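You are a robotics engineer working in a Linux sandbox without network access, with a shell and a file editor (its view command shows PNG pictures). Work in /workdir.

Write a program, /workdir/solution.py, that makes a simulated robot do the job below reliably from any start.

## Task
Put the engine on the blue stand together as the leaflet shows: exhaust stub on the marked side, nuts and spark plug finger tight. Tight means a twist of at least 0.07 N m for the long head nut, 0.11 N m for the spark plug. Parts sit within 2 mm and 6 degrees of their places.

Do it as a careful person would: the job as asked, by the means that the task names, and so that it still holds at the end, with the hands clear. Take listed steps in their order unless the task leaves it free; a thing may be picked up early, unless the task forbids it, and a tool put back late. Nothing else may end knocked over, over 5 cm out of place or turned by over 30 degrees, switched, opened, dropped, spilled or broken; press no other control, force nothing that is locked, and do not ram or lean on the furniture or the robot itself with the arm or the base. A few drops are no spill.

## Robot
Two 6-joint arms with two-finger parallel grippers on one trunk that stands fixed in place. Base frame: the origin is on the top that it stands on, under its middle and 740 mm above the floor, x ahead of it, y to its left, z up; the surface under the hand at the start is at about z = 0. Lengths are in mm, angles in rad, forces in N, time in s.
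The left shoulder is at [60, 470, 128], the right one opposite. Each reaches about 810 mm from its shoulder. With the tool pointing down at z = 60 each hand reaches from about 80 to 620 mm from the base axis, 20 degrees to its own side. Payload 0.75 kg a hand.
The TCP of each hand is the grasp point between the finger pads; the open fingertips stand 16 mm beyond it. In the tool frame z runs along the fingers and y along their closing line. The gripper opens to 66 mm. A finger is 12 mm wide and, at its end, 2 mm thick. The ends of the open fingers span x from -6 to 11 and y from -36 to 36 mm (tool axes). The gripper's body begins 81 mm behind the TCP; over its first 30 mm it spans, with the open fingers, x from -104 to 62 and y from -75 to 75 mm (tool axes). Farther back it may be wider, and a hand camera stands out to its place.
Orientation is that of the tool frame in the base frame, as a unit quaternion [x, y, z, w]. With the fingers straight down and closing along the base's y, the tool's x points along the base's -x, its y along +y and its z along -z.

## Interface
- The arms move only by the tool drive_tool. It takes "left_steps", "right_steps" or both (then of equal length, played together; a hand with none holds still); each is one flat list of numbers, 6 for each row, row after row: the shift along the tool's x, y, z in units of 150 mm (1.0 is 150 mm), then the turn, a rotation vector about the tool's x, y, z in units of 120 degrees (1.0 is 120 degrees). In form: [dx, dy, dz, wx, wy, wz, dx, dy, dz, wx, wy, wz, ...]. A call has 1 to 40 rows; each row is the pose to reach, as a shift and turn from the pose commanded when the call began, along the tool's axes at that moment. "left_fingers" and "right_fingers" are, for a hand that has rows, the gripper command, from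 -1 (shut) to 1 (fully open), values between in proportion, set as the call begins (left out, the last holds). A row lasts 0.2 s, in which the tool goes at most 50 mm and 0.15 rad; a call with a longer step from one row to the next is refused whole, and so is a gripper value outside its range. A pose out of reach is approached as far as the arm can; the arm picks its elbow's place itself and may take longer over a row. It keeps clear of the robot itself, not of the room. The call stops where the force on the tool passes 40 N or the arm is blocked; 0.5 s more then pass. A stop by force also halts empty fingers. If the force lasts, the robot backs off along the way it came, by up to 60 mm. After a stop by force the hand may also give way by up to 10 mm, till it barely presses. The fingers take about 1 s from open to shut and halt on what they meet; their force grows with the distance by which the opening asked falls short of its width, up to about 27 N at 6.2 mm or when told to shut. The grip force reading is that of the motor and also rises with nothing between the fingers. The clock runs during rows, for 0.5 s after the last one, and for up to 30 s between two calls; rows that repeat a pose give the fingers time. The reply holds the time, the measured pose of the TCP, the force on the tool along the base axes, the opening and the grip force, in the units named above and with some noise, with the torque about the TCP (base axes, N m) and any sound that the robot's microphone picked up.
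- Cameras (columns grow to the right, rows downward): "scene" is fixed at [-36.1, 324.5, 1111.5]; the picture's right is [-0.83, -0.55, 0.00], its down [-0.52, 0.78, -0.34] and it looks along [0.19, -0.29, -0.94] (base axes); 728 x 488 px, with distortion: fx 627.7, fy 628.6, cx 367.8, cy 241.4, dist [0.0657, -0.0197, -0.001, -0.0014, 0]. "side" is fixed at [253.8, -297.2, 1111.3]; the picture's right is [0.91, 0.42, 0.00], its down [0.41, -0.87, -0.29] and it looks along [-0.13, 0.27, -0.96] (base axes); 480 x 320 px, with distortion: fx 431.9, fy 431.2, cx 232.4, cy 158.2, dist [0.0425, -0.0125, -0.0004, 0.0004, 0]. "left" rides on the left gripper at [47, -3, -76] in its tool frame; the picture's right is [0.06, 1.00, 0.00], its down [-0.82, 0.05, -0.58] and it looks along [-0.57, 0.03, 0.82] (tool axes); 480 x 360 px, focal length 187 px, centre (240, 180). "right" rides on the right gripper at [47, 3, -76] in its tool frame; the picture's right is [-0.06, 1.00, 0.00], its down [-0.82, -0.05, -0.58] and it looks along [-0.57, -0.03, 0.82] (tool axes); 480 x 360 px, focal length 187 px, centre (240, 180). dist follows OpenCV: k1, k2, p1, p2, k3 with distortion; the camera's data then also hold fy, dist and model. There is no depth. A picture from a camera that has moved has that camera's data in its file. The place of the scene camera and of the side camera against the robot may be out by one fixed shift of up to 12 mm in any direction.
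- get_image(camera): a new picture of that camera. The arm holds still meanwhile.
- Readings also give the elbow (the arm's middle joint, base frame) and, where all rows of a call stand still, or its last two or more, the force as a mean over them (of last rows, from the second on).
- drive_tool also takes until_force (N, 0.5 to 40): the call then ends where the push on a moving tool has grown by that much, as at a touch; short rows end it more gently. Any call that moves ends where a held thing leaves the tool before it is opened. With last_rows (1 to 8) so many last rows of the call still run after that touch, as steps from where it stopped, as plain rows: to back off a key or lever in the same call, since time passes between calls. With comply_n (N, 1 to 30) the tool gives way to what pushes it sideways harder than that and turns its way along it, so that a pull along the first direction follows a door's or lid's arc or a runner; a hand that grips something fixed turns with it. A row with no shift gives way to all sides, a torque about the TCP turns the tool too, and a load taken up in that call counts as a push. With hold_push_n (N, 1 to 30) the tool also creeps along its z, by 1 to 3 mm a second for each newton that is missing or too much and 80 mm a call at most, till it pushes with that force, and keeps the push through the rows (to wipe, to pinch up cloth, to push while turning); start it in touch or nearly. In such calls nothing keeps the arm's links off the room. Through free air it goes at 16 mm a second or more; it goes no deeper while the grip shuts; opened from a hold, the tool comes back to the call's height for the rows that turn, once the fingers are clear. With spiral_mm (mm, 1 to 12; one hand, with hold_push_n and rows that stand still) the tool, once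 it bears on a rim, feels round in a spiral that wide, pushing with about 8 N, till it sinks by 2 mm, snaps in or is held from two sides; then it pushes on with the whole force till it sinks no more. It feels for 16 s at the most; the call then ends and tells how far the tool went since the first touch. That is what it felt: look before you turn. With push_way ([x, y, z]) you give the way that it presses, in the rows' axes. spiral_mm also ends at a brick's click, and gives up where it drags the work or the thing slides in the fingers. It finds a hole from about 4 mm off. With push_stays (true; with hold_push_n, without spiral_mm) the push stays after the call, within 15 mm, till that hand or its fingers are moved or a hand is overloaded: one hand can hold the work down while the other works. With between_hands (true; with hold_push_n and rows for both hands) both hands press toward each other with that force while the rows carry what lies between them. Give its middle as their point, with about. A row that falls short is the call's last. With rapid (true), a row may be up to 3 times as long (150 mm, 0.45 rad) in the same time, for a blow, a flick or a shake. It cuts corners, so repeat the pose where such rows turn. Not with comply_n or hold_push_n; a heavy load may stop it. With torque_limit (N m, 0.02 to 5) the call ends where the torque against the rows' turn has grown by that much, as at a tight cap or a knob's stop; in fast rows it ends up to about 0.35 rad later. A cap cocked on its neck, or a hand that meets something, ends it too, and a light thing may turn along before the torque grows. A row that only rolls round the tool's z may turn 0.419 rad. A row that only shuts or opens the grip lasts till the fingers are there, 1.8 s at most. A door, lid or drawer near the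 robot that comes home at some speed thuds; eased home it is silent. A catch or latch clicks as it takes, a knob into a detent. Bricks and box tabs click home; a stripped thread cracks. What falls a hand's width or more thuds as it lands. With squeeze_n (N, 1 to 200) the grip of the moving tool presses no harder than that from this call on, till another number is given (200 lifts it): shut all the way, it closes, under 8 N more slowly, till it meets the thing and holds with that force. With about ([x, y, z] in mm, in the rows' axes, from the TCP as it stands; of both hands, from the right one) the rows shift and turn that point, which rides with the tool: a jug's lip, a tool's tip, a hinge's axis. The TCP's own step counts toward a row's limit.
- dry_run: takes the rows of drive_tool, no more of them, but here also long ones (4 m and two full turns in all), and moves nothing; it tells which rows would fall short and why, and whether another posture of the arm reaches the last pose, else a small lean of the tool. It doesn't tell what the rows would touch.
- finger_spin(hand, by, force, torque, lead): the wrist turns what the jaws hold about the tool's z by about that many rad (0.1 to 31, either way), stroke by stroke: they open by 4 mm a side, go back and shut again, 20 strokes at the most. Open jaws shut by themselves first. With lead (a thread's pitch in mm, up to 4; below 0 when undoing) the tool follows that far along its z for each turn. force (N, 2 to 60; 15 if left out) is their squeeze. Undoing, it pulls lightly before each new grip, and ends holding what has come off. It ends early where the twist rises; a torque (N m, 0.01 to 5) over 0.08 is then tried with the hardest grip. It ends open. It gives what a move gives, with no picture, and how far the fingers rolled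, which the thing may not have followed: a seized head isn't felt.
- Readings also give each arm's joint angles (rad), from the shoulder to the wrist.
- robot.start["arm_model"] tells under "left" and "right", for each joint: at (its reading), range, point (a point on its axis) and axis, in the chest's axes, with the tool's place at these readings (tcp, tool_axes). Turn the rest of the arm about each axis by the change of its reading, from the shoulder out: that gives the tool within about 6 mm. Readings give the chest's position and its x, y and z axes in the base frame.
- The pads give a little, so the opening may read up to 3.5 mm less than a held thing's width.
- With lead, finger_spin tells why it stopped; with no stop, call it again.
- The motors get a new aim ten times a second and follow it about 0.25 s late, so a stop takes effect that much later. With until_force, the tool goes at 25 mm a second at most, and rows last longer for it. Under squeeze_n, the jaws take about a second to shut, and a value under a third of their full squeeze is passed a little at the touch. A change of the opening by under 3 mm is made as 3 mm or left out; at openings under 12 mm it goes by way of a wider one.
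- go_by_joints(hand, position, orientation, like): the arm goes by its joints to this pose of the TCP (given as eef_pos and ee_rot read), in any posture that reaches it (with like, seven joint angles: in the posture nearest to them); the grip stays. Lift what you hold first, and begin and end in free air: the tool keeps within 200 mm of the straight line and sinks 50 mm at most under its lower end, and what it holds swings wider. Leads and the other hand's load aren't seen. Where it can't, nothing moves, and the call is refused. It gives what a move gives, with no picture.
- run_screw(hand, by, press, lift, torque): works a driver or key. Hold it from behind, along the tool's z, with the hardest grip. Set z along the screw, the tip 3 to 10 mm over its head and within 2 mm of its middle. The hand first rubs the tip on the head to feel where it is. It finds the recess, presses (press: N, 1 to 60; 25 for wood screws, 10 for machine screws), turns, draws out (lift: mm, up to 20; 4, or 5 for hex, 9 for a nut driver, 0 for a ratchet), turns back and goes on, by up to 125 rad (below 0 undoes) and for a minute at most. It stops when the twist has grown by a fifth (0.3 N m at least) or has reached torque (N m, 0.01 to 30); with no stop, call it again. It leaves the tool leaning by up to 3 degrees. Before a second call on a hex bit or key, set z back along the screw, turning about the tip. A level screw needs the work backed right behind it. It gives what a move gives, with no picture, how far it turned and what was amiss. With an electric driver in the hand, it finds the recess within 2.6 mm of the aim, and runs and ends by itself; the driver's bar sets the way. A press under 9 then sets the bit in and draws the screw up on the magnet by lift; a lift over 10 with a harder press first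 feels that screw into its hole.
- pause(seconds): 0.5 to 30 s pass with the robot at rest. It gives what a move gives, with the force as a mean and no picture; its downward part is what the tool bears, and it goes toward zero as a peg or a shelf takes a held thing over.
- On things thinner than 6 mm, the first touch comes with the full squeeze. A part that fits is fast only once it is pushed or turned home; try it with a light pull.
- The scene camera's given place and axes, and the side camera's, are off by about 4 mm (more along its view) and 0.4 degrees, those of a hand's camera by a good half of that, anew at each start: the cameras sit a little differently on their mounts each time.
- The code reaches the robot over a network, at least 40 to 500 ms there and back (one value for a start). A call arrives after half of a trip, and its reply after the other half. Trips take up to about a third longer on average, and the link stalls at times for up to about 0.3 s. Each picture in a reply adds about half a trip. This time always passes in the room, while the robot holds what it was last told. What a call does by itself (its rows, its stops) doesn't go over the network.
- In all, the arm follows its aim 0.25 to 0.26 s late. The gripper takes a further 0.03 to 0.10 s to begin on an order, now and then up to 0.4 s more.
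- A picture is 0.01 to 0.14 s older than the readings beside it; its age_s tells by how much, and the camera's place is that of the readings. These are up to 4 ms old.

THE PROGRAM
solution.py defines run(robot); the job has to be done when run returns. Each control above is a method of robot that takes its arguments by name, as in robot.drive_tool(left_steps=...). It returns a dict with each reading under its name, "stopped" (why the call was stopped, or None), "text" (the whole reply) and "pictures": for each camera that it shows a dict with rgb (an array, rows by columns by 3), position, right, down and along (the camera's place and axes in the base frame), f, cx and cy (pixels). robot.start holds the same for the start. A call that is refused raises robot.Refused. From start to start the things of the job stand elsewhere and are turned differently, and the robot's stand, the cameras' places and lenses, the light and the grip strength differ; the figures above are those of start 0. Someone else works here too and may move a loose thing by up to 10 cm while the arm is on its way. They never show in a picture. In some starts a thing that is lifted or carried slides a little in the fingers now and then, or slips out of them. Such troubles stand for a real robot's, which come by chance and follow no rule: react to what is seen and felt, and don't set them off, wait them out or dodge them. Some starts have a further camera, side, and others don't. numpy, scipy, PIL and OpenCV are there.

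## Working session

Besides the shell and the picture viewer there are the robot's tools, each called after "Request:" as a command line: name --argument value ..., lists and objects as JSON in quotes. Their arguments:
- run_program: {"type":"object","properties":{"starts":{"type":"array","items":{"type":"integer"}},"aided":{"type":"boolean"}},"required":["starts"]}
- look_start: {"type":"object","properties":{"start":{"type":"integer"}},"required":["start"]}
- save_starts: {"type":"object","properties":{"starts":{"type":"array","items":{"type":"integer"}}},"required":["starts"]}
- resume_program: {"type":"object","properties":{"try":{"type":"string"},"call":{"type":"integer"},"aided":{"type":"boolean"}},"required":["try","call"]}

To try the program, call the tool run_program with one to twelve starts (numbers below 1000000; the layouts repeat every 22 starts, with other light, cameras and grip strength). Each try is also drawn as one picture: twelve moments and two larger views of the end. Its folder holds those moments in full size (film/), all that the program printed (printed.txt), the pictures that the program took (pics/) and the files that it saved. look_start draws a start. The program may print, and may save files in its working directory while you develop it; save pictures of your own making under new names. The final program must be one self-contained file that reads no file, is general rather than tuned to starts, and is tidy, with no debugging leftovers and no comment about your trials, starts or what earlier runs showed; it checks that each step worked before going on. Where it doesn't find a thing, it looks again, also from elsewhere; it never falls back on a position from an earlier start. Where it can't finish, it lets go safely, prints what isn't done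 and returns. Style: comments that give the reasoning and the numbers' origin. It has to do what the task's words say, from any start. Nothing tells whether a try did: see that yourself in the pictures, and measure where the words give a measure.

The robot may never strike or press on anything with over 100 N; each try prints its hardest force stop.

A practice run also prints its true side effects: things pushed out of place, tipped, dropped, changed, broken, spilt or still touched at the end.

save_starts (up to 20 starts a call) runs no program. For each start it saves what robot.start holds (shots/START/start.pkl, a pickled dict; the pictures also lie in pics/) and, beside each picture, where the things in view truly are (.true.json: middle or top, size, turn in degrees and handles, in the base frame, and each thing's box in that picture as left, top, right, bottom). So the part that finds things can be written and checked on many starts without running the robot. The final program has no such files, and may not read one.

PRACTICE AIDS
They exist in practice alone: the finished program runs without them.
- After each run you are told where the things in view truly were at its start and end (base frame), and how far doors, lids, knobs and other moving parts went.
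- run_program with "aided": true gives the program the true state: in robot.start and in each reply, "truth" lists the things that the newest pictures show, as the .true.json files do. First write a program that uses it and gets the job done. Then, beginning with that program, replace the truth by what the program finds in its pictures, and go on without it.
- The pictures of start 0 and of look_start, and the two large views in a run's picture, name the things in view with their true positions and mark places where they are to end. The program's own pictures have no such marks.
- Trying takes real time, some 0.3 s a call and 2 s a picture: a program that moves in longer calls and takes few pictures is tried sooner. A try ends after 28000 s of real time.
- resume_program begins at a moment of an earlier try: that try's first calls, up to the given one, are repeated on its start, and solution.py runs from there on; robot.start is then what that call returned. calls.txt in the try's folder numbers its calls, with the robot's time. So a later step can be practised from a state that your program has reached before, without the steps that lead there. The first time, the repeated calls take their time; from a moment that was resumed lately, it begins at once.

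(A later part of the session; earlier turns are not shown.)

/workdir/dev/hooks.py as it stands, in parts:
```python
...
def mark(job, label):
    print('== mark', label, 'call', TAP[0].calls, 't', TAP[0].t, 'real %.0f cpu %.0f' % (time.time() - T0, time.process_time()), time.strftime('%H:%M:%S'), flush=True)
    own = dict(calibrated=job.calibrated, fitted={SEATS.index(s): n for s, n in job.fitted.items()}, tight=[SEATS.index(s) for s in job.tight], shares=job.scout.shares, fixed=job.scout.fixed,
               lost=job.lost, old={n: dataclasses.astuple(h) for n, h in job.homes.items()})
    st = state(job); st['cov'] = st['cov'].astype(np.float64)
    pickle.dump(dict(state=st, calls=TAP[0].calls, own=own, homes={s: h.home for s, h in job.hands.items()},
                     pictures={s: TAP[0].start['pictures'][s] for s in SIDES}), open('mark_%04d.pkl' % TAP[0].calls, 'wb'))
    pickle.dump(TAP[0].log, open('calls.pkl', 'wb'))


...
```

```bash
cd /workdir; for s in 220 221 222 236; do echo "=== $s"; grep -E "^== (found|not found|inspected|taken|chaos)|^Could|^plan|take miss|fingers 0.0|reckon" runs/038_start$s/log.txt | sed 's/  */ /g; s/\[ /[/g; s/np.float64//g' | cut -c1-190 | head -n 48; done
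```

```text
=== 220
plan washer 3 right crankcase [24. 24. 91.5] lean 0 drop 0.0 merit 3.48 slant 20 20 (0, 0, 1)
take miss [-0.75 0.04 -0.23]
 #27 t110 r fingers 0.0 -> 13.3 force 32.4 moved [-0.4 -0.4 -0.9]
== taken washer 3 pinch 13.3 [101.47 -200.74 21.93] lean 0 truth ([107.0, -200.0, 22.0], 'tilt', 0, 'yaw', -70.0, 'z', [21.0, 23.0], 'back', 0) call 28
== chaos drop washer 3 ('washer', 0.1) [150.99 -180.8 92.52]
 #33 t120 r fingers 0.0 -> 0.0 force 23.8 moved [-0.1 0.2 0.1]
Could not put on a washer: the washer is not where it was.
== inspected washer 3 False [108.51 134.52 12.24] ([90.0, -153.0, 22.0], 'tilt', 0, 'yaw', -70.0, 'z', [21.0, 23.0], 'back', 0) call 54
 reckon agreed 0.90 edges 0.89
== inspected washer 3 True [157.55 -169.59 12.84] lean 0 truth ([163.0, -169.0, 13.0], 'tilt', 180, 'yaw', 17.0, 'z', [12.0, 14.0], 'back', 0) call 67
== found washer 3 bench [157.55 -169.59 12.84] lean 0 truth ([163.0, -169.0, 13.0], 'tilt', 180, 'yaw', 17.0, 'z', [12.0, 14.0], 'back', 0) call 67
plan washer 3 right crankcase [24. 24. 91.5] lean 0 drop 0.0 merit 3.23 slant 20 20 (0, 0, 1)
take miss [-0.13 0.14 -0.47]
 #75 t225 r fingers 0.0 -> 12.2 force 32.3 moved [0.2 -0. 0.1]
== taken washer 3 pinch 12.2 [156.9 -170.09 13.34] lean 0 truth ([163.0, -169.0, 13.0], 'tilt', 180, 'yaw', 20.0, 'z', [12.0, 14.0], 'back', 0) call 76
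Could not put on a washer: the washer is not where it was.
 reckon agreed 0.74 edges 0.41
== inspected washer 3 True [103.06 -200.97 12.67] lean 0 truth ([90.0, -153.0, 22.0], 'tilt', 0, 'yaw', -70.0, 'z', [21.0, 23.0], 'back', 0) call 115
== found washer 3 board [102.16 -200.14 22.16] lean 0 truth ([90.0, -153.0, 22.0], 'tilt', 0, 'yaw', -70.0, 'z', [21.0, 23.0], 'back', 0) call 115
plan washer 3 right crankcase [24. 24. 91.5] lean 0 drop 0.0 merit 3.49 slant 20 20 (0, 0, 1)
take miss [-0.19 0.37 -0.08]
 #123 t324 r fingers 0.0 -> 10.4 force 31.8 moved [0. 0.1 -0.5]
Could not put on a washer: the fingers shut to 10.4 mm, which is not the washer.
plan washer 4 right crankcase [24. 24. 91.5] lean 0 drop 0.0 merit 3.49 slant 20 20 (0, 0, 1)
take miss [0.14 0.27 -0.17]
 #135 t350 r fingers 0.0 -> 12.5 force 31.9 moved [-1.1 -0.5 -0.4]
== taken washer 4 pinch 12.5 [118.84 -248. 22.16] lean 0 truth ([124.0, -248.0, 22.0], 'tilt', 0, 'yaw', -62.0, 'z', [21.0, 23.0], 'back', 0) call 136
Could not put on a washer: the washer is not where it was.
== inspected washer 4 False [119.92 -244.25 19.46] ([141.0, -295.0, 22.0], 'tilt', 0, 'yaw', -70.0, 'z', [21.0, 23.0], 'back', 0) call 169
== inspected washer 4 False [449.58 -8.5 0. ] ([90.0, -154.0, 22.0], 'tilt', 0, 'yaw', -70.0, 'z', [21.0, 23.0], 'back', 0) call 178
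== inspected washer 4 False [252.59 356.01 0. ] ([90.0, -154.0, 22.0], 'tilt', 0, 'yaw', -70.0, 'z', [21.0, 23.0], 'back', 0) call 187
 reckon agreed 0.71 edges 0.39
== inspected washer 4 True [247.79 367.86 5.26] lean 0 truth ([90.0, -154.0, 22.0], 'tilt', 0, 'yaw', -70.0, 'z', [21.0, 23.0], 'back', 0) call 198
== found washer 4 bench [247.79 367.86 5.26] lean 0 truth ([90.0, -154.0, 22.0], 'tilt', 0, 'yaw', -70.0, 'z', [21.0, 23.0], 'back', 0) call 198
plan washer 4 left crankcase [24. 24. 91.5] lean 0 drop 0.0 merit 3.15 slant 5 5 (0, 0, 1)
take miss [0.95 -0.52 -14.03]
take miss [1.94 -0.23 -13.83]
take miss [0.15 0.24 -14.2 ]
take miss [2.03 0.67 -13.9 ]
take miss [1.78 0.27 -13.92]
Could not put on a washer: the fingers did not get round the washer.
plan washer 4 left crankcase [24. 24. 91.5] lean 0 drop 0.0 merit 3.24 slant 0 0 (0, 0, 1)
take miss [-17.42 -13.22 -14.43]
take miss [0.39 1.31 -14.17]
take miss [-0.23 0.43 -14.33]
take miss [-0.06 0.24 -14.28]
take miss [-0.89 0.34 -14.27]
Could not put on a washer: the fingers did not get round the washer.
=== 221
plan washer 4 right crankcase [24. 24. 91.5] lean 0 drop 0.0 merit 3.47 slant 25 25 (0, 0, 1)
take miss [0.89 -0.86 -0.9 ]
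 #27 t105 r fingers 0.0 -> 13.0 force 32.9 moved [-1.3 -0.5 -0.1]
== taken washer 4 pinch 13.0 [70.53 -244. 21.26] lean 0 truth ([77.0, -245.0, 22.0], 'tilt', 0, 'yaw', -50.0, 'z', [21.0, 23.0], 'back', 0) call 28
== chaos drop washer 4 ('washer', 0.4) [215.06 -172.76 194.15]
 #33 t114 r fingers 0.0 -> 0.0 force 25.8 moved [0.1 -0. 0.1]
Could not put on a washer: the washer is not where it was.
 reckon agreed 0.87 edges 0.91
== inspected washer 4 True [216.24 -172.12 0.95] lean 0 truth ([221.0, -174.0, 1.0], 'tilt', 180, 'yaw', -28.0, 'z', [0.0, 2.0], 'back', 0) call 46
== found washer 4 bench [216.24 -172.12 0.95] lean 0 truth ([221.0, -174.0, 1.0], 'tilt', 180, 'yaw', -28.0, 'z', [0.0, 2.0], 'back', 0) call 46
plan washer 4 right crankcase [24. 24. 91.5] lean 0 drop 0.0 merit 3.22 slant 25 25 (0, 0, 1)
take miss [0.6 -0.22 -1.67]
 #55 t164 r fingers 0.0 -> 12.4 force 33.3 moved [-0. -0.1 0.1]
== taken washer 4 pinch 12.4 [216.14 -171.79 1.98] lean 0 truth ([221.0, -174.0, 2.0], 'tilt', 180, 'yaw', -13.0, 'z', [1.0, 3.0], 'back', 0) call 56
Could not put on a washer: the washer is not where it was.
== inspected washer 4 False [-6.36 125.28 5.28] ([43.0, -152.0, 22.0], 'tilt', 0, 'yaw', -71.0, 'z', [21.0, 23.0], 'back', 0) call 87
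== inspected washer 4 False [68.94 -250.1 14.48] ([92.0, -293.0, 22.0], 'tilt', 0, 'yaw', -71.0, 'z', [21.0, 23.0], 'back', 0) call 94
== inspected washer 4 False [79.13 308.28 9.32] ([43.0, -152.0, 22.0], 'tilt', 0, 'yaw', -71.0, 'z', [21.0, 23.0], 'back', 0) call 100
== inspected washer 4 False [89.75 173.83 0. ] ([43.0, -152.0, 22.0], 'tilt', 0, 'yaw', -71.0, 'z', [21.0, 23.0], 'back', 0) call 109
 reckon agreed 0.90 edges 0.18
== inspected washer 4 False [-14.36 51.24 0. ] ([43.0, -152.0, 22.0], 'tilt', 0, 'yaw', -71.0, 'z', [21.0, 23.0], 'back', 0) call 111
== inspected washer 4 False [-5.7 -51.88 0. ] ([43.0, -152.0, 22.0], 'tilt', 0, 'yaw', -71.0, 'z', [21.0, 23.0], 'back', 0) call 120
== inspected washer 4 False [151.47 -302.79 0. ] ([92.0, -293.0, 22.0], 'tilt', 0, 'yaw', -71.0, 'z', [21.0, 23.0], 'back', 0) call 126
== inspected washer 4 False [46.83 -292. 14.76] ([92.0, -293.0, 22.0], 'tilt', 0, 'yaw', -71.0, 'z', [21.0, 23.0], 'back', 0) call 131
== inspected washer 4 False [72.99 143.14 12.36] ([43.0, -152.0, 22.0], 'tilt', 0, 'yaw', -71.0, 'z', [21.0, 23.0], 'back', 0) call 142
== inspected washer 4 False [74.44 115.75 0. ] ([43.0, -152.0, 22.0], 'tilt', 0, 'yaw', -71.0, 'z', [21.0, 23.0], 'back', 0) call 148
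 reckon agreed 0.82 edges 0.17
== inspected washer 4 False [-42.92 32.07 0. ] ([43.0, -152.0, 22.0], 'tilt', 0, 'yaw', -71.0, 'z', [21.0, 23.0], 'back', 0) call 150
== inspected washer 4 False [161. -248.64 2.62] ([92.0, -293.0, 22.0], 'tilt', 0, 'yaw', -71.0, 'z', [21.0, 23.0], 'back', 0) call 156
== not found washer 4 ([43.0, -152.0, 22.0], 'tilt', 0, 'yaw', -71.0, 'z', [21.0, 23.0], 'back', 0) call 164
Could not find the washer: the washer is not where it was.
== chaos gives up washer 4 call 165
plan nut 7 right crankcase [24. 24. 93.5] lean 0 drop 5.3 merit 3.32 slant 20 20 (0, 0, 12)
take miss [1.15 0.26 -0.35]
 #173 t425 r fingers 0.0 -> 10.1 force 32.6 moved [-0.7 0.1 -0.6]
== taken nut 7 pinch 10.1 [100.43 -181.11 21.63] lean 1 truth ([106.0, -183.0, 22.0], 'tilt', 0, 'yaw', -71.0, 'z', [12.0, 31.0], 'back', 0) call 174
== chaos drop nut 7 ('nut', 0.15) [151.65 -163. 87.1 ]
 #179 t433 r fingers 0.0 -> 0.0 force 24.8 moved [0.4 -0. 0.1]
Could not put on a nut: the nut is not where it was.
 reckon agreed 0.98 edges 0.82
== inspected nut 7 True [177.01 -196.13 5.7 ] lean 90 truth ([182.0, -197.0, 6.0], 'tilt', 90, 'yaw', -57.0, 'z', [-3.0, 14.0], 'back', 0) call 198
== found nut 7 bench [177.01 -196.13 5.7 ] lean 90 truth ([182.0, -197.0, 6.0], 'tilt', 90, 'yaw', -57.0, 'z', [-3.0, 14.0], 'back', 0) call 198
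plan nut 7 right crankcase [24. 24. 93.5] lean 0 drop 5.3 merit 3.60 slant 0 90 (0, 0, 12)
take miss [-0.13 -0.15 0.99]
 #207 t504 r fingers 0.0 -> 11.5 force 32.6 moved [0.4 0.3 0. ]
== taken nut 7 pinch 11.5 [177.62 -196.46 5.94] lean 89 truth ([182.0, -197.0, 6.0], 'tilt', 90, 'yaw', -56.0, 'z', [-3.0, 14.0], 'back', 0) call 208
plan plug 10 right crankcase [0. 0. 79.5] lean 0 drop 6.2 merit 2.30 slant 55 55 (0, 0, 27)
take miss [1.06 -0.54 -0.95]
=== 222
plan washer 2 right crankcase [24. 24. 91.5] lean 0 drop 0.0 merit 3.49 slant 25 25 (0, 0, 1)
take miss [-1.14 1.32 -0.41]
 #26 t100 r fingers 0.0 -> 13.0 force 32.7 moved [2.1 1.4 0.9]
== taken washer 2 pinch 13.0 [157.45 -136.55 22.32] lean 0 truth ([154.0, -138.0, 22.0], 'tilt', 3, 'yaw', -137.0, 'z', [21.0, 23.0], 'back', 0) call 27
== chaos drop washer 2 ('washer', 0.7) [287.57 -39.22 197.8 ]
 #32 t110 r fingers 0.0 -> 0.0 force 25.2 moved [-0.6 0.2 -0.2]
Could not put on a washer: the washer is not where it was.
== inspected washer 2 False [159.59 -332.86 0. ] ([94.0, -276.0, 22.0], 'tilt', 0, 'yaw', -114.0, 'z', [21.0, 23.0], 'back', 0) call 42
 reckon agreed 0.73 edges 0.39
== inspected washer 2 True [157.06 -137.05 12.41] lean 0 truth ([134.0, -185.0, 22.0], 'tilt', 0, 'yaw', -114.0, 'z', [21.0, 23.0], 'back', 0) call 53
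== found washer 2 board [156.3 -136.35 21.89] lean 0 truth ([134.0, -185.0, 22.0], 'tilt', 0, 'yaw', -114.0, 'z', [21.0, 23.0], 'back', 0) call 53
plan washer 2 right crankcase [24. 24. 91.5] lean 0 drop 0.0 merit 3.49 slant 25 25 (0, 0, 1)
take miss [0.88 2.4 0.42]
 #61 t174 r fingers 0.0 -> 10.4 force 32.9 moved [0.6 0.9 0.5]
Could not put on a washer: the fingers shut to 10.4 mm, which is not the washer.
plan washer 2 right crankcase [24. 24. 91.5] lean 0 drop 0.0 merit 3.49 slant 25 25 (0, 0, 1)
take miss [0.13 -0.68 -0.25]
 #73 t197 r fingers 0.0 -> 10.4 force 32.4 moved [-0.8 0.6 -0.2]
Could not put on a washer: the fingers shut to 10.4 mm, which is not the washer.
plan washer 3 right crankcase [24. 24. 91.5] lean 0 drop 0.0 merit 3.49 slant 25 25 (0, 0, 1)
take miss [0.3 0.05 -0.51]
 #85 t221 r fingers 0.0 -> 12.7 force 33.4 moved [-0.7 -0. -1. ]
== taken washer 3 pinch 12.7 [134.45 -182.04 21.58] lean 1 truth ([132.0, -184.0, 22.0], 'tilt', 1, 'yaw', -114.0, 'z', [21.0, 23.0], 'back', 0) call 86
Could not put on a washer: the washer is not where it was.
 reckon agreed 0.77 edges 0.45
== inspected washer 3 True [136.04 -182.47 12.23] lean 0 truth ([112.0, -231.0, 22.0], 'tilt', 0, 'yaw', -113.0, 'z', [21.0, 23.0], 'back', 0) call 128
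== found washer 3 board [134.87 -181.89 21.71] lean 0 truth ([112.0, -231.0, 22.0], 'tilt', 0, 'yaw', -113.0, 'z', [21.0, 23.0], 'back', 0) call 128
plan washer 3 right crankcase [24. 24. 91.5] lean 0 drop 0.0 merit 3.48 slant 25 25 (0, 0, 1)
take miss [0.72 -1.04 -0.85]
 #137 t326 r fingers 0.0 -> 10.4 force 32.4 moved [-1.2 -0.4 -1.1]
Could not put on a washer: the fingers shut to 10.4 mm, which is not the washer.
plan washer 3 right crankcase [24. 24. 91.5] lean 0 drop 0.0 merit 3.48 slant 25 25 (0, 0, 1)
take miss [0.58 -0.11 0.15]
 #149 t352 r fingers 0.0 -> 10.4 force 33.0 moved [-1. -0.6 -0.4]
Could not put on a washer: the fingers shut to 10.4 mm, which is not the washer.
== chaos gives up None call 153
=== 236
plan washer 2 right crankcase [24. 24. 91.5] lean 0 drop 0.0 merit 3.97 slant 0 0 (0, 0, 1)
take miss [0.43 0.69 -0.31]
 #27 t104 r fingers 0.0 -> 13.3 force 31.5 moved [0.5 -0.2 -1.2]
== taken washer 2 pinch 13.3 [218.87 -199.96 22.7 ] lean 1 truth ([219.0, -201.0, 22.0], 'tilt', 0, 'yaw', -77.0, 'z', [21.0, 23.0], 'back', 0) call 28
== chaos drop washer 2 ('washer', 0.25) [284.05 -230.29 128.76]
 #33 t113 r fingers 0.0 -> 0.0 force 22.5 moved [0.2 -0.1 0.1]
Could not put on a washer: the washer is not where it was.
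 reckon agreed 0.80 edges 0.57
== inspected washer 2 True [217.94 -200.6 12.7 ] lean 0 truth ([229.0, -251.0, 22.0], 'tilt', 0, 'yaw', -77.0, 'z', [21.0, 23.0], 'back', 0) call 52
== found washer 2 board [217.71 -200.85 22.18] lean 0 truth ([229.0, -251.0, 22.0], 'tilt', 0, 'yaw', -77.0, 'z', [21.0, 23.0], 'back', 0) call 52
plan washer 2 right crankcase [24. 24. 91.5] lean 0 drop 0.0 merit 3.97 slant 0 0 (0, 0, 1)
take miss [-0.66 0.19 -0.23]
 #60 t184 r fingers 0.0 -> 10.5 force 31.0 moved [-0.3 -1. -2. ]
Could not put on a washer: the fingers shut to 10.5 mm, which is not the washer.
plan washer 2 right crankcase [24. 24. 91.5] lean 0 drop 0.0 merit 3.97 slant 0 0 (0, 0, 1)
take miss [0.21 0.1 0.43]
 #72 t217 r fingers 0.0 -> 10.5 force 31.3 moved [-0.4 -0.2 -0.4]
Could not put on a washer: the fingers shut to 10.5 mm, which is not the washer.
plan washer 2 right crankcase [24. 24. 91.5] lean 0 drop 0.0 merit 3.97 slant 0 0 (0, 0, 1)
take miss [1.37 0.71 0.99]
 #84 t250 r fingers 0.0 -> 10.5 force 31.0 moved [-1. -0.4 -0.5]
Could not put on a washer: the fingers shut to 10.5 mm, which is not the washer.
plan washer 2 right crankcase [24. 24. 91.5] lean 0 drop 0.0 merit 3.97 slant 0 0 (0, 0, 1)
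take miss [-0.48 0.04 -0.94]
 #96 t284 r fingers 0.0 -> 10.4 force 30.4 moved [-0.1 -0.1 -0.5]
Could not put on a washer: the fingers shut to 10.4 mm, which is not the washer.
plan washer 2 right crankcase [24. 24. 91.5] lean 0 drop 0.0 merit 3.97 slant 0 0 (0, 0, 1)
take miss [-0.3 -0.04 -0.08]
 #108 t319 r fingers 0.0 -> 10.5 force 31.1 moved [-1. -1.4 -1.4]
Could not put on a washer: the fingers shut to 10.5 mm, which is not the washer.
== chaos gives up None call 112
```

```bash
cd /workdir; ls; wc -l src/*.py
```

```text
dev
pics
runs
shots
solution.py
src
start0
v
    91 src/10_geom.py
   121 src/20_shape.py
   287 src/25_parts.py
   256 src/30_view.py
   181 src/40_arm.py
   243 src/50_world.py
   123 src/60_hand.py
   251 src/70_grips.py
   121 src/72_blots.py
   263 src/75_scout.py
   280 src/80_fit.py
   217 src/85_screw.py
   201 src/90_job.py
  2635 total
```

```bash
cd /workdir; cat src/72_blots.py src/75_scout.py
```

```text
# ------------------------------------------------------------------ a dropped part in the pictures

class Blot:
    """A patch of a part's colour in one picture."""

    def __init__(self, view, place, covers, part, pixels, spots):
        self.view, self.back, self.covers, self.part = view, inv(place), covers, part
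        self.pixels, self.spot, self.eye = pixels[::1 + len(pixels) // 120], np.median(spots, 0), place[:3, 3]
        self.way = (self.spot - self.eye) / math.dist(self.spot, self.eye)
        self.reach = np.linalg.norm(pixels - pixels.mean(0), axis=1).max() * apply(self.back, self.spot)[2] / view.focal[0] / body(part)[2]
        # In squares of the part's radius: a whole part covers between 0.6 and 2.
        self.area = ((apply(self.back, spots)[:, 2] / view.focal[0] / body(part)[2]) ** 2).sum()

    def passes(self, point):
        """How near the ray through the patch comes to a point."""
        return np.linalg.norm(np.cross(point - self.eye, self.way))

    def over(self, height):
        """The point of that ray which lies so far over the spot where it lands."""
        return self.spot + self.way * height / self.way[2]

    def slid(self, point, by):
        """A point, moved across the picture by some pixels."""
        seen = apply(self.back, point)
        return apply(inv(self.back), seen + np.r_[by / self.view.focal * seen[2], 0])

    def shown(self, T):
        return self.view.shown(apply(self.back @ T, body(self.part)[0]), self.covers)

    def misses(self, T, shown):
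        """In mm, for the part at T: from its shown points to its paint, and from the patch to its points."""
        points, _, radius = body(self.part)
        X = apply(self.back @ T, points)
        uv, mm = self.view.project(X), X[:, 2].mean() / self.view.focal[0]
        # The points lie about a tenth of the radius apart.
        return (sample(self.view.unpainted(PAINT[self.part]), uv[None])[0][shown] * mm,
                np.maximum(cKDTree(uv).query(self.pixels)[0] * mm - radius / 15, 0))


def fit_blots(blots, T, rounds):
    """Move a part from T till it covers the patches and no more; gives the pose and the share that agrees."""
    points, middle, radius = body(blots[0].part)
    # A small part's patches are too coarse to tell a tilt.
    steps, grain = spread(radius / 40, (1.5, 1.5, 1.5) if radius > 20 else (0, 0, 1.5)), 1 + radius / 30
    shown, level = [blot.shown(T) for blot in blots], min(blot.spot[2] for blot in blots)

    def moved(step):
        return pose(apply(T, middle)) @ twist(step) @ pose(-apply(T, middle)) @ T

    def misses(step):
        """The last one draws the part onto what the rays land on."""
        return [*(miss for blot, some in zip(blots, shown) for miss in blot.misses(moved(step), some)),
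                np.array([apply(moved(step), points)[:, 2].min() - level]) / 3]

    for _ in range(rounds):
        groups = misses(np.zeros(6))
        miss = np.concatenate(groups)
        J = np.stack([np.concatenate(misses(step)) - miss for step in np.diag(steps)], 1)
        weight = np.concatenate([1 / len(group) / (1 + (group / (2 * grain)) ** 2) for group in groups if len(group)])
        # The damping keeps what the patches don't tell, such as a dowel's turn about its own axis.
        damping = np.eye(6) * 1e-3 * steps[0] ** 2 * len(groups)
        T = moved(-steps * np.linalg.solve(J.T @ (weight[:, None] * J) + damping, J.T @ (weight * miss)))
    return T, float(np.mean([np.exp(-(group / grain) ** 2).mean() if len(group) else .5 for group in misses(np.zeros(6))[:-1]]))


def crossing(blots, spots):
    """Where rays like the blots' through these spots cross, or, if they run too much alike, near the spots."""
    across = [np.eye(3) - .998 * np.outer(blot.way, blot.way) for blot in blots]
    return np.linalg.solve(sum(across), sum(A @ spot for A, spot in zip(across, spots)))


def reckon_small(blots):
    """The pose that explains the patches best, and whether that is well enough to believe it."""
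    part, point = blots[0].part, crossing(blots, [blot.spot for blot in blots])
    yaws = range(0, 360, 30) if part in RESTING else range(0, 90, 15)
    starts = [upright(*point, yaw) @ rest @ shift(*-body(part)[1]) for rest in RESTING.get(part, [np.eye(4)]) for yaw in yaws]
    fits = sorted((fit_blots(blots, T, 3) for T in starts), key=lambda fit: -fit[1])
    root, found = np.diag(1 / spread(2, 3)), []
    for T, agreed in (fit_blots(blots, T, 7) for T, _ in fits[:20]):
        edges = [blot.view.refine(SHAPES[part], blot.back @ T, blot.back @ T, root, blot.covers)[1] for blot in blots]
        found.append((T, agreed, float(np.mean(edges))))
    T, agreed, edges = max(found, key=lambda f: 2 * f[1] + f[2])
    trace('   reckon', 'agreed %.2f edges %.2f' % (agreed, edges))
    return T, agreed > .7 and edges > .2


def fit_edges(blots, shape, T, reaches):
    """One pose for the edges in all the views: the count of edges found beyond chance, their share, and the pose."""
    root = np.diag(1 / spread(4, 5))
    fits = [blot.view.refine(shape, blot.back @ T, blot.back @ T, root, blot.covers, reaches) for blot in blots]
    steps = [info @ untwist(inv(blot.back @ T) @ seen) for blot, (seen, _, info) in zip(blots, fits)]
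    T = T @ twist(np.linalg.solve(sum(info - .9 * root @ root for _, _, info in fits), sum(steps)))
    shares = np.array([share for _, share, _ in fits])
    # A wrong pose still finds about 0.3 of its edges.
    return (shares - .3) @ [blot.view.sight(shape, blot.back @ T, blot.covers)[4].sum() for blot in blots], shares.mean(), T


def reckon_large(blots):
    """As reckon_small, for a part whose outline is much the same all round, so that its edges have to tell."""
    shape, (points, middle, _) = TUMBLED[blots[0].part], body(blots[0].part)
    sparse, rough, tries = shape.thinned(500), [blot.view.rough() for blot in blots], []
    # It lies on a face, or leans over one of its edges.
    for rest in [turn(axis, angle) @ shift(*-middle) for axis in 'xy' for angle in range(0, 360, 18) if axis == 'x' or angle % 180]:
        point = np.mean([blot.over(-apply(rest, points)[:, 2].min()) for blot in blots], 0)
        for T in (upright(*point, yaw) @ rest for yaw in range(0, 360, 10)):
            finds = [view.search(sparse, blot.back @ T, 24, most=120) for view, blot in zip(rough, blots)]
            found = crossing(blots, [blot.slid(point, by) for blot, (_, by) in zip(blots, finds)])
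            tries.append((sum(score for score, _ in finds), 0, pose(found - point) @ T))

    def best(most):
        return [T for _, _, T in sorted(tries, key=lambda fit: -fit[0])[:most]]

    tries = [fit_edges(blots, sparse, T, (5, 4, 3)) for T in best(50)]
    tries = [fit_edges(blots, sparse, T, (3, 2, 2)) for T in best(20)]
    # Little but the stub tells the turns about the bore apart.
    tries = [fit_edges(blots, shape, T, (2, 2, 1.5)) for T in best(6) + [best(1)[0] @ turn('z', yaw) for yaw in (90, 180, 270)]]
    _, share, T = fit_edges(blots, shape, best(1)[0], (1.5, 1.5))
    trace('   reckon', 'edges %.2f' % share, [(round(a), round(b, 2), round(lean(c))) for a, b, c in sorted(tries, key=lambda fit: -fit[0])[:5]])
    return T, share > .45


# ------------------------------------------------------------------ finding things

BENCH = ((-50, 560), (-560, 560))
# For each thing that stands on the bench: the level of its origin, the turns to try first (half of
# them are ruled out by symmetry; the leaflet faces its reader), and the share of its edges that has
# to be found, which lies over what other things and shadows reach.
STANDING = {'crankcase': (DECK, (-45, 45), .5), 'board': (0, (-180, 180), .5), 'rest': (0, (-180, 0), .6),
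            'cylinder': (0, (-180, 0), .6), 'head': (0, (-180, 0), .48), 'leaflet': (0, (-135, -45), .5)}


def enough(name):
    """The share of a part's edges that proves it in a near view. An empty boss has rings much like a washer's."""
    return .53 if kind(name) == 'washer' else .43


class Scout:
    """Finds the things on the bench, and finds them again when they have been moved."""

    def __init__(self, robot, world, hands):
        self.robot, self.world, self.hands = robot, world, hands
        self.fixed = [name for name in robot.start['pictures'] if name not in SIDES]
        self.shares, self.hints = {}, []
        for base, load in (('board', ON_BOARD), ('rest', ON_REST)):
            for k, (part, T) in enumerate(load):
                world.put(f'{part} {k}' if base == 'board' else part, base, T, spread((.5, .5, .2), (.3, .3, 2)))

    def load(self, name):
        return [] if name == 'crankcase' else self.world.carried_by(name)

    def spot(self, name, camera, view, yaws):
        """Sweep one picture for a thing, and enter it in the world if it is there."""
        world, (z, _, sure) = self.world, STANDING[name]
        finds = view.sweep(world.where(camera), world.shape(name, self.load(name)), z, yaws, BENCH, world.covers(camera, [name]))
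        for share, T in finds:
            trace('   spot', name, camera, round(share, 2), T[:3, 3].round(), round(heading(T)))
            if share < sure:
                self.hints += [(share, T[:2, 3])] * int(share > sure - .2)
                break
            clash = distance(apply(inv(T), robot_shape().skin), stacked(SHAPES[name].solids)) < -15
            if all(lo < v < hi for v, (lo, hi) in zip(T[:2, 3], BENCH)) and not clash:
                world.put(name, 'bench', upright(*T[:2, 3], z, heading(T)), spread((15, 15, .5), (.2, .2, 3)))
                if name == 'rest' and self.green(0, camera, view) < self.green(1, camera, view):
                    world.nudge(name, spread(0, (0, 0, 180)))
                self.shares = {key: old for key, old in self.shares.items() if key[1] != name}
                return True
        return False

    def green(self, end, camera, view):
        """The rest looks the same both ways round, but the base gasket is green and the other copper."""
        band = [(a * x, b * y, .5) for x, y in ((28, 13), (13, 28)) for a in (1, -1) for b in (1, -1)]
        seen = inv(self.world.where(camera)) @ self.world.where('rest') @ ON_REST[end][1]
        rgb = sample(view.image, view.project(apply(seen, band))[None])[0]
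        return np.median(rgb[:, 1] - rgb[:, 0])

    def compare(self, views):
        """Fit all things in the fixed cameras' views; what shows far worse than before has been moved."""
        for (camera, view), name in itertools.product(views, STANDING):
            if self.world.known(name) and self.world.parent[name] == 'bench':
                share = self.world.see(view, camera, name, self.load(name), least=.5)
                before = self.shares.setdefault((camera, name), share)
                if before > .55 and share < .6 * before and name != 'crankcase':
                    raise Lost(name)

    def clear_for(self, hand):
        for other in self.hands.values():
            if other is not hand:
                other.go_home()

    def overview(self):
        for hand in self.hands.values():
            hand.go_home()
        return [(name + ' camera', View(self.robot.get_image(camera=name)['pictures'][name])) for name in self.fixed]

    def tour(self):
        """Views of a hand camera from high up: first over what nearly matched, since it may be half hidden, then all over."""
        hints = [spot for _, spot in sorted(self.hints, key=lambda hint: -hint[0])[:2]]
        for x, y in hints + [(250, 0), (130, 250), (130, -250), (380, 330), (380, -330), (460, 0)]:
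            for hand in list(self.hands.values())[::1 if y > 0 else -1]:
                # With the fingertips at 280 mm the hand passes over all things, even unknown ones.
                if high := [q for q in hand.viewpoints((x, y, 0), 430, 40) if links(hand.side, q)[1][2, 3] > 296]:
                    self.clear_for(hand)
                    hand.travel(high[0])
                    hand.snap()
                    yield hand.camera, hand.view
                    break

    def search(self, name):
        """Look anew, with the fixed cameras and then from the hands."""
        self.world.forget(name)
        views, self.hints = self.overview(), []
        for camera, view in itertools.chain(views, self.tour()):
            if self.spot(name, camera, view, (-180, 180) if name == 'crankcase' else STANDING[name][1]):
                return self.compare(views)
        raise Lost(name)

    def visit(self, name, distances=(150, 190, 240), over=0.):
        """Take the hands to where a thing should show best, one place after the other, well apart and over a height."""
        views = [(merit, hand, q) for hand in self.hands.values() for merit, q in hand.views_of(name, distances)
                 if links(hand.side, q)[1][2, 3] > over]
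        views, used = [view for view in views if view[0] > .08], []

        def wrist(hand, q):
            return apply(links(hand.side, q)[1], (0, 0, -HAND))

        def worth(view):
            """A view from elsewhere tells the depth."""
            return view[0] + min([.3] + [math.dist(wrist(*view[1:]), old) / 500 for old in used])

        while views:
            _, hand, q = max(views, key=worth)
            views = [view for view in views if view[1] is not hand or abs(view[2] - q).max() > 30]
            self.clear_for(hand)
            if hand.room().route(hand.arm.q, q) is not None:
                used.append(wrist(hand, q))
                hand.travel(q)
                yield hand

    def coloured(self, name, hand):
        """How much of a part has its own colour in a hand's picture. An empty seat has edges much like the part's."""
        points = apply(inv(self.world.where(hand.camera)) @ self.world.where(name), body(kind(name))[0])
        points = points[hand.view.shown(points, self.world.covers(hand.camera, [name]))]
        return np.mean(sample(hand.view.unpainted(PAINT[kind(name)]), hand.view.project(points)[None]) < 1.5) if len(points) else 0

    def confirm(self, name, base, T, sigma, jump=None):
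        """Suppose that a thing is at T on base; it is, if it shows there in two views of three."""
        self.world.put(name, base, T, sigma)
        shares = []
        for hand in itertools.islice(self.visit(name), 3):
            shares.append(hand.look(name, base, least=enough(name), jump=jump) * (self.coloured(name, hand) > .3))
            trace('   confirm', name, base, shares, self.world.where(name)[:3, 3])
            if sum(share >= enough(name) for share in shares) == 2:
                return True
            if max(shares) < .2 or len(shares) == 2 and max(shares) < enough(name):
                break
        self.world.forget(name)
        return False

    def orient(self):
        """From afar the cylinder looks the same both ways round, so look for the stub at one end, then at the other."""
        world, best = self.world, [0., 0.]
        for end in (0, 1):
            world.put('stub', 'cylinder', STUB, spread(.5, .5))
            for hand in itertools.islice(self.visit('stub', over=125), 3):
                best[end] = max(best[end], hand.look('stub', 'cylinder'))
                trace('   stub', end, best)
                # The bare bench beside the fins reaches 0.4.
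                if best[end] > .55:
                    break
            world.forget('stub')
            if best[end] > max(.55 * (1 - end), best[1 - end]):
                return
            world.put('cylinder', 'bench', world.where('cylinder') @ turn('z', 180), spread((4, 4, .5), (.2, .2, 3)))

    def blots(self, name, camera, view):
        """The patches of a part's colour, and of about its size, that no known thing accounts for."""
        world, part, place = self.world, kind(name), self.world.where(camera)
        paint, radius, back = PAINT[part], body(part)[2], inv(place)
        # Below row 160, a hand's picture shows mostly the gripper.
        uv = np.argwhere(view.paints[paint][:160 if camera.split()[0] in SIDES else None])[:, ::-1]
        rays = view.rays(np.vstack([uv, (0, 0)]))[:-1]
        backs = [other for other in world.things() if kind(other) in ('board', 'rest')
                 or paint not in ('grey', 'black') and other != 'leaflet' and PAINT.get(kind(other)) != paint]
        alike = world.covers(camera, [name, *backs]) + trim_shape().placed(back @ world.where('crankcase')) * (paint == 'brass')
        # A gasket's glints and fringes come in all colours.
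        for gasket in {'base gasket', 'head gasket'}.intersection(world.things()) - {name}:
            alike += card_shape().placed(back @ world.where(gasket))
        far = place[2, 3] / np.maximum(-rays @ place[2, :3], 1e-3)
        far = np.minimum(far, depth(rays, [planes for other in backs for planes in world.shape(other).placed(back @ world.where(other))]))
        spots = apply(place, rays * far[:, None])
        keep = ((spots[:, :2] > np.min(BENCH, 1)) & (spots[:, :2] < np.max(BENCH, 1))).all(1)
        keep[keep] = np.isinf(depth(rays[keep], alike, -4 if camera.split()[0] in SIDES else -9))
        uv, spots = uv[keep], spots[keep]
        mask = np.zeros(view.size[::-1], np.uint8)
        mask[uv[:, 1], uv[:, 0]] = 1
        # Thin streaks are grain or fringes, unless the part itself is thin in the picture.
        if radius > 20:
            mask = cv2.morphologyEx(mask, cv2.MORPH_OPEN, np.ones((2, 2)), anchor=(0, 0))
        labels = cv2.connectedComponents(cv2.dilate(mask, np.ones((3, 3))))[1][uv[:, 1], uv[:, 0]]
        covers = world.covers(camera, [name])
        blots = [Blot(view, place, covers, part, uv[labels == k], spots[labels == k]) for k in set(labels) - {0}]
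        return [blot for blot in blots if .15 < blot.area < 5 and (blot.reach < 1.7 or paint != 'black') and abs(blot.spot[1]) < BENCH[1][1] - 40]

    def inspect(self, name, spot):
        """Look at a spot from three sides; if the part lies there, enter it in the world."""
        world, blots = self.world, []
        _, middle, radius = body(kind(name))
        world.put(name, 'bench', upright(*spot) @ shift(*-middle[:2]), spread(1, 1))
        # The fingertips keep over the part however it lies.
        for count, hand in enumerate(self.visit(name, np.array((130, 170, 220)) + 1.5 * radius, spot[2] + 2 * radius + 30)):
            hand.look('crankcase')
            blot = min(self.blots(name, hand.camera, hand.view), key=lambda blot: blot.passes(spot), default=None)
            blots += [blot] if blot and blot.passes(spot) < radius + 20 else []
            # Glare can take the colour out of one view.
            if len(blots) == 3 or count > (3 if blots else 0):
                break
        T, sure = (reckon_large if name in TUMBLED else reckon_small)(blots) if blots else (None, False)
        trace('   inspect', name, spot, len(blots), sure, T is not None and (apply(T, middle), lean(T)))
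        if not sure:
            world.forget(name)
            return False
        # Pictures tell a height worst; a part that seems to be within 6 mm of a top lies on it.
        height = world.height(name, apply(T, SHAPES[kind(name)].skin))
        T = shift(0, 0, -height * (height < 6)) @ T
        if name in STANDING and lean(T) < 7 and T[2, 3] < 6:
            world.put(name, 'bench', upright(*T[:2, 3], 0, heading(T)), spread((7, 7, .5), (.2, .2, 3)))
        else:
            world.put(name, 'bench', T, scatter(spread((5, 5, .7), 4) if radius > 20 else spread((2, 2, .7), (1, 1, 8)), inv(T) @ pose(apply(T, middle))))
        hand.see(name)
        return True

    def outlooks(self, name, middle):
        """Views of the fixed cameras, then of the hands, in rings round a spot."""
        yield from self.overview()
        for radius, count in ((0, 1), (150, 5), (330, 8)):
            for way in np.arange(count) * 360 / count:
                x, y = np.clip(apply(upright(*middle, 0, way), (radius, 0, 0))[:2], np.min(BENCH, 1) + 50, np.max(BENCH, 1) - 80)
                self.world.put(name, 'bench', upright(x, y), spread(1, 1))
                hand = next(self.visit(name, (250, 300), 140), None)
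                self.world.forget(name)
                if hand:
                    hand.look('crankcase')
                    yield hand.camera, hand.view

    def hunt(self, name, middle):
        """Look for a dropped part by its colour; whole patches near where it fell go first."""
        def doubt(blot):
            return math.dist(blot.spot[:2], middle) - 400 * min(blot.area, .8)

        tried = []
        for camera, view in self.outlooks(name, middle):
            for blot in sorted(self.blots(name, camera, view), key=doubt)[:3]:
                trace('   blot', name, camera, blot.spot)
                if all(math.dist(blot.spot, spot) > 20 for spot in tried):
                    tried.append(blot.spot)
                    if self.inspect(name, blot.spot):
                        return True
        return False

    def survey(self):
        pictures = self.robot.start['pictures']
        views = [(name + ' camera', View(pictures[name])) for name in self.fixed]
        for camera, view in views:
            self.world.put(camera, 'bench', view.place, spread(8, .4))
        near = [(hand.camera, hand.view) for hand in self.hands.values()]
        for name, (_, yaws, _) in STANDING.items():
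            # From afar, the leaflet's four plain edges are easily taken for the room's.
            any(self.spot(name, camera, view, yaws) for camera, view in (near + views if name == 'leaflet' else views + near))
        self.compare(views)

    def calibrate(self, hand):
        """Look at the crankcase from several sides, each time from nearer, to learn the joints' offsets."""
        used, shares = [hand.home], []
        for far in (260, 200, 170, 220, 190):
            spots = hand.viewpoints(apply(self.world.where('crankcase'), (0, 0, 50)), far, (far - 100) / 3)
            if spots:
                used.append(max(spots, key=lambda q: min(50, min(abs(q - u)[3:].max() for u in used)) - .1 * abs(q - hand.arm.q).max()))
                hand.travel(used[-1])
                shares.append(hand.look('crankcase'))
            if sum(share > .5 for share in shares) == 3:
                return
        raise Lost('crankcase')
```

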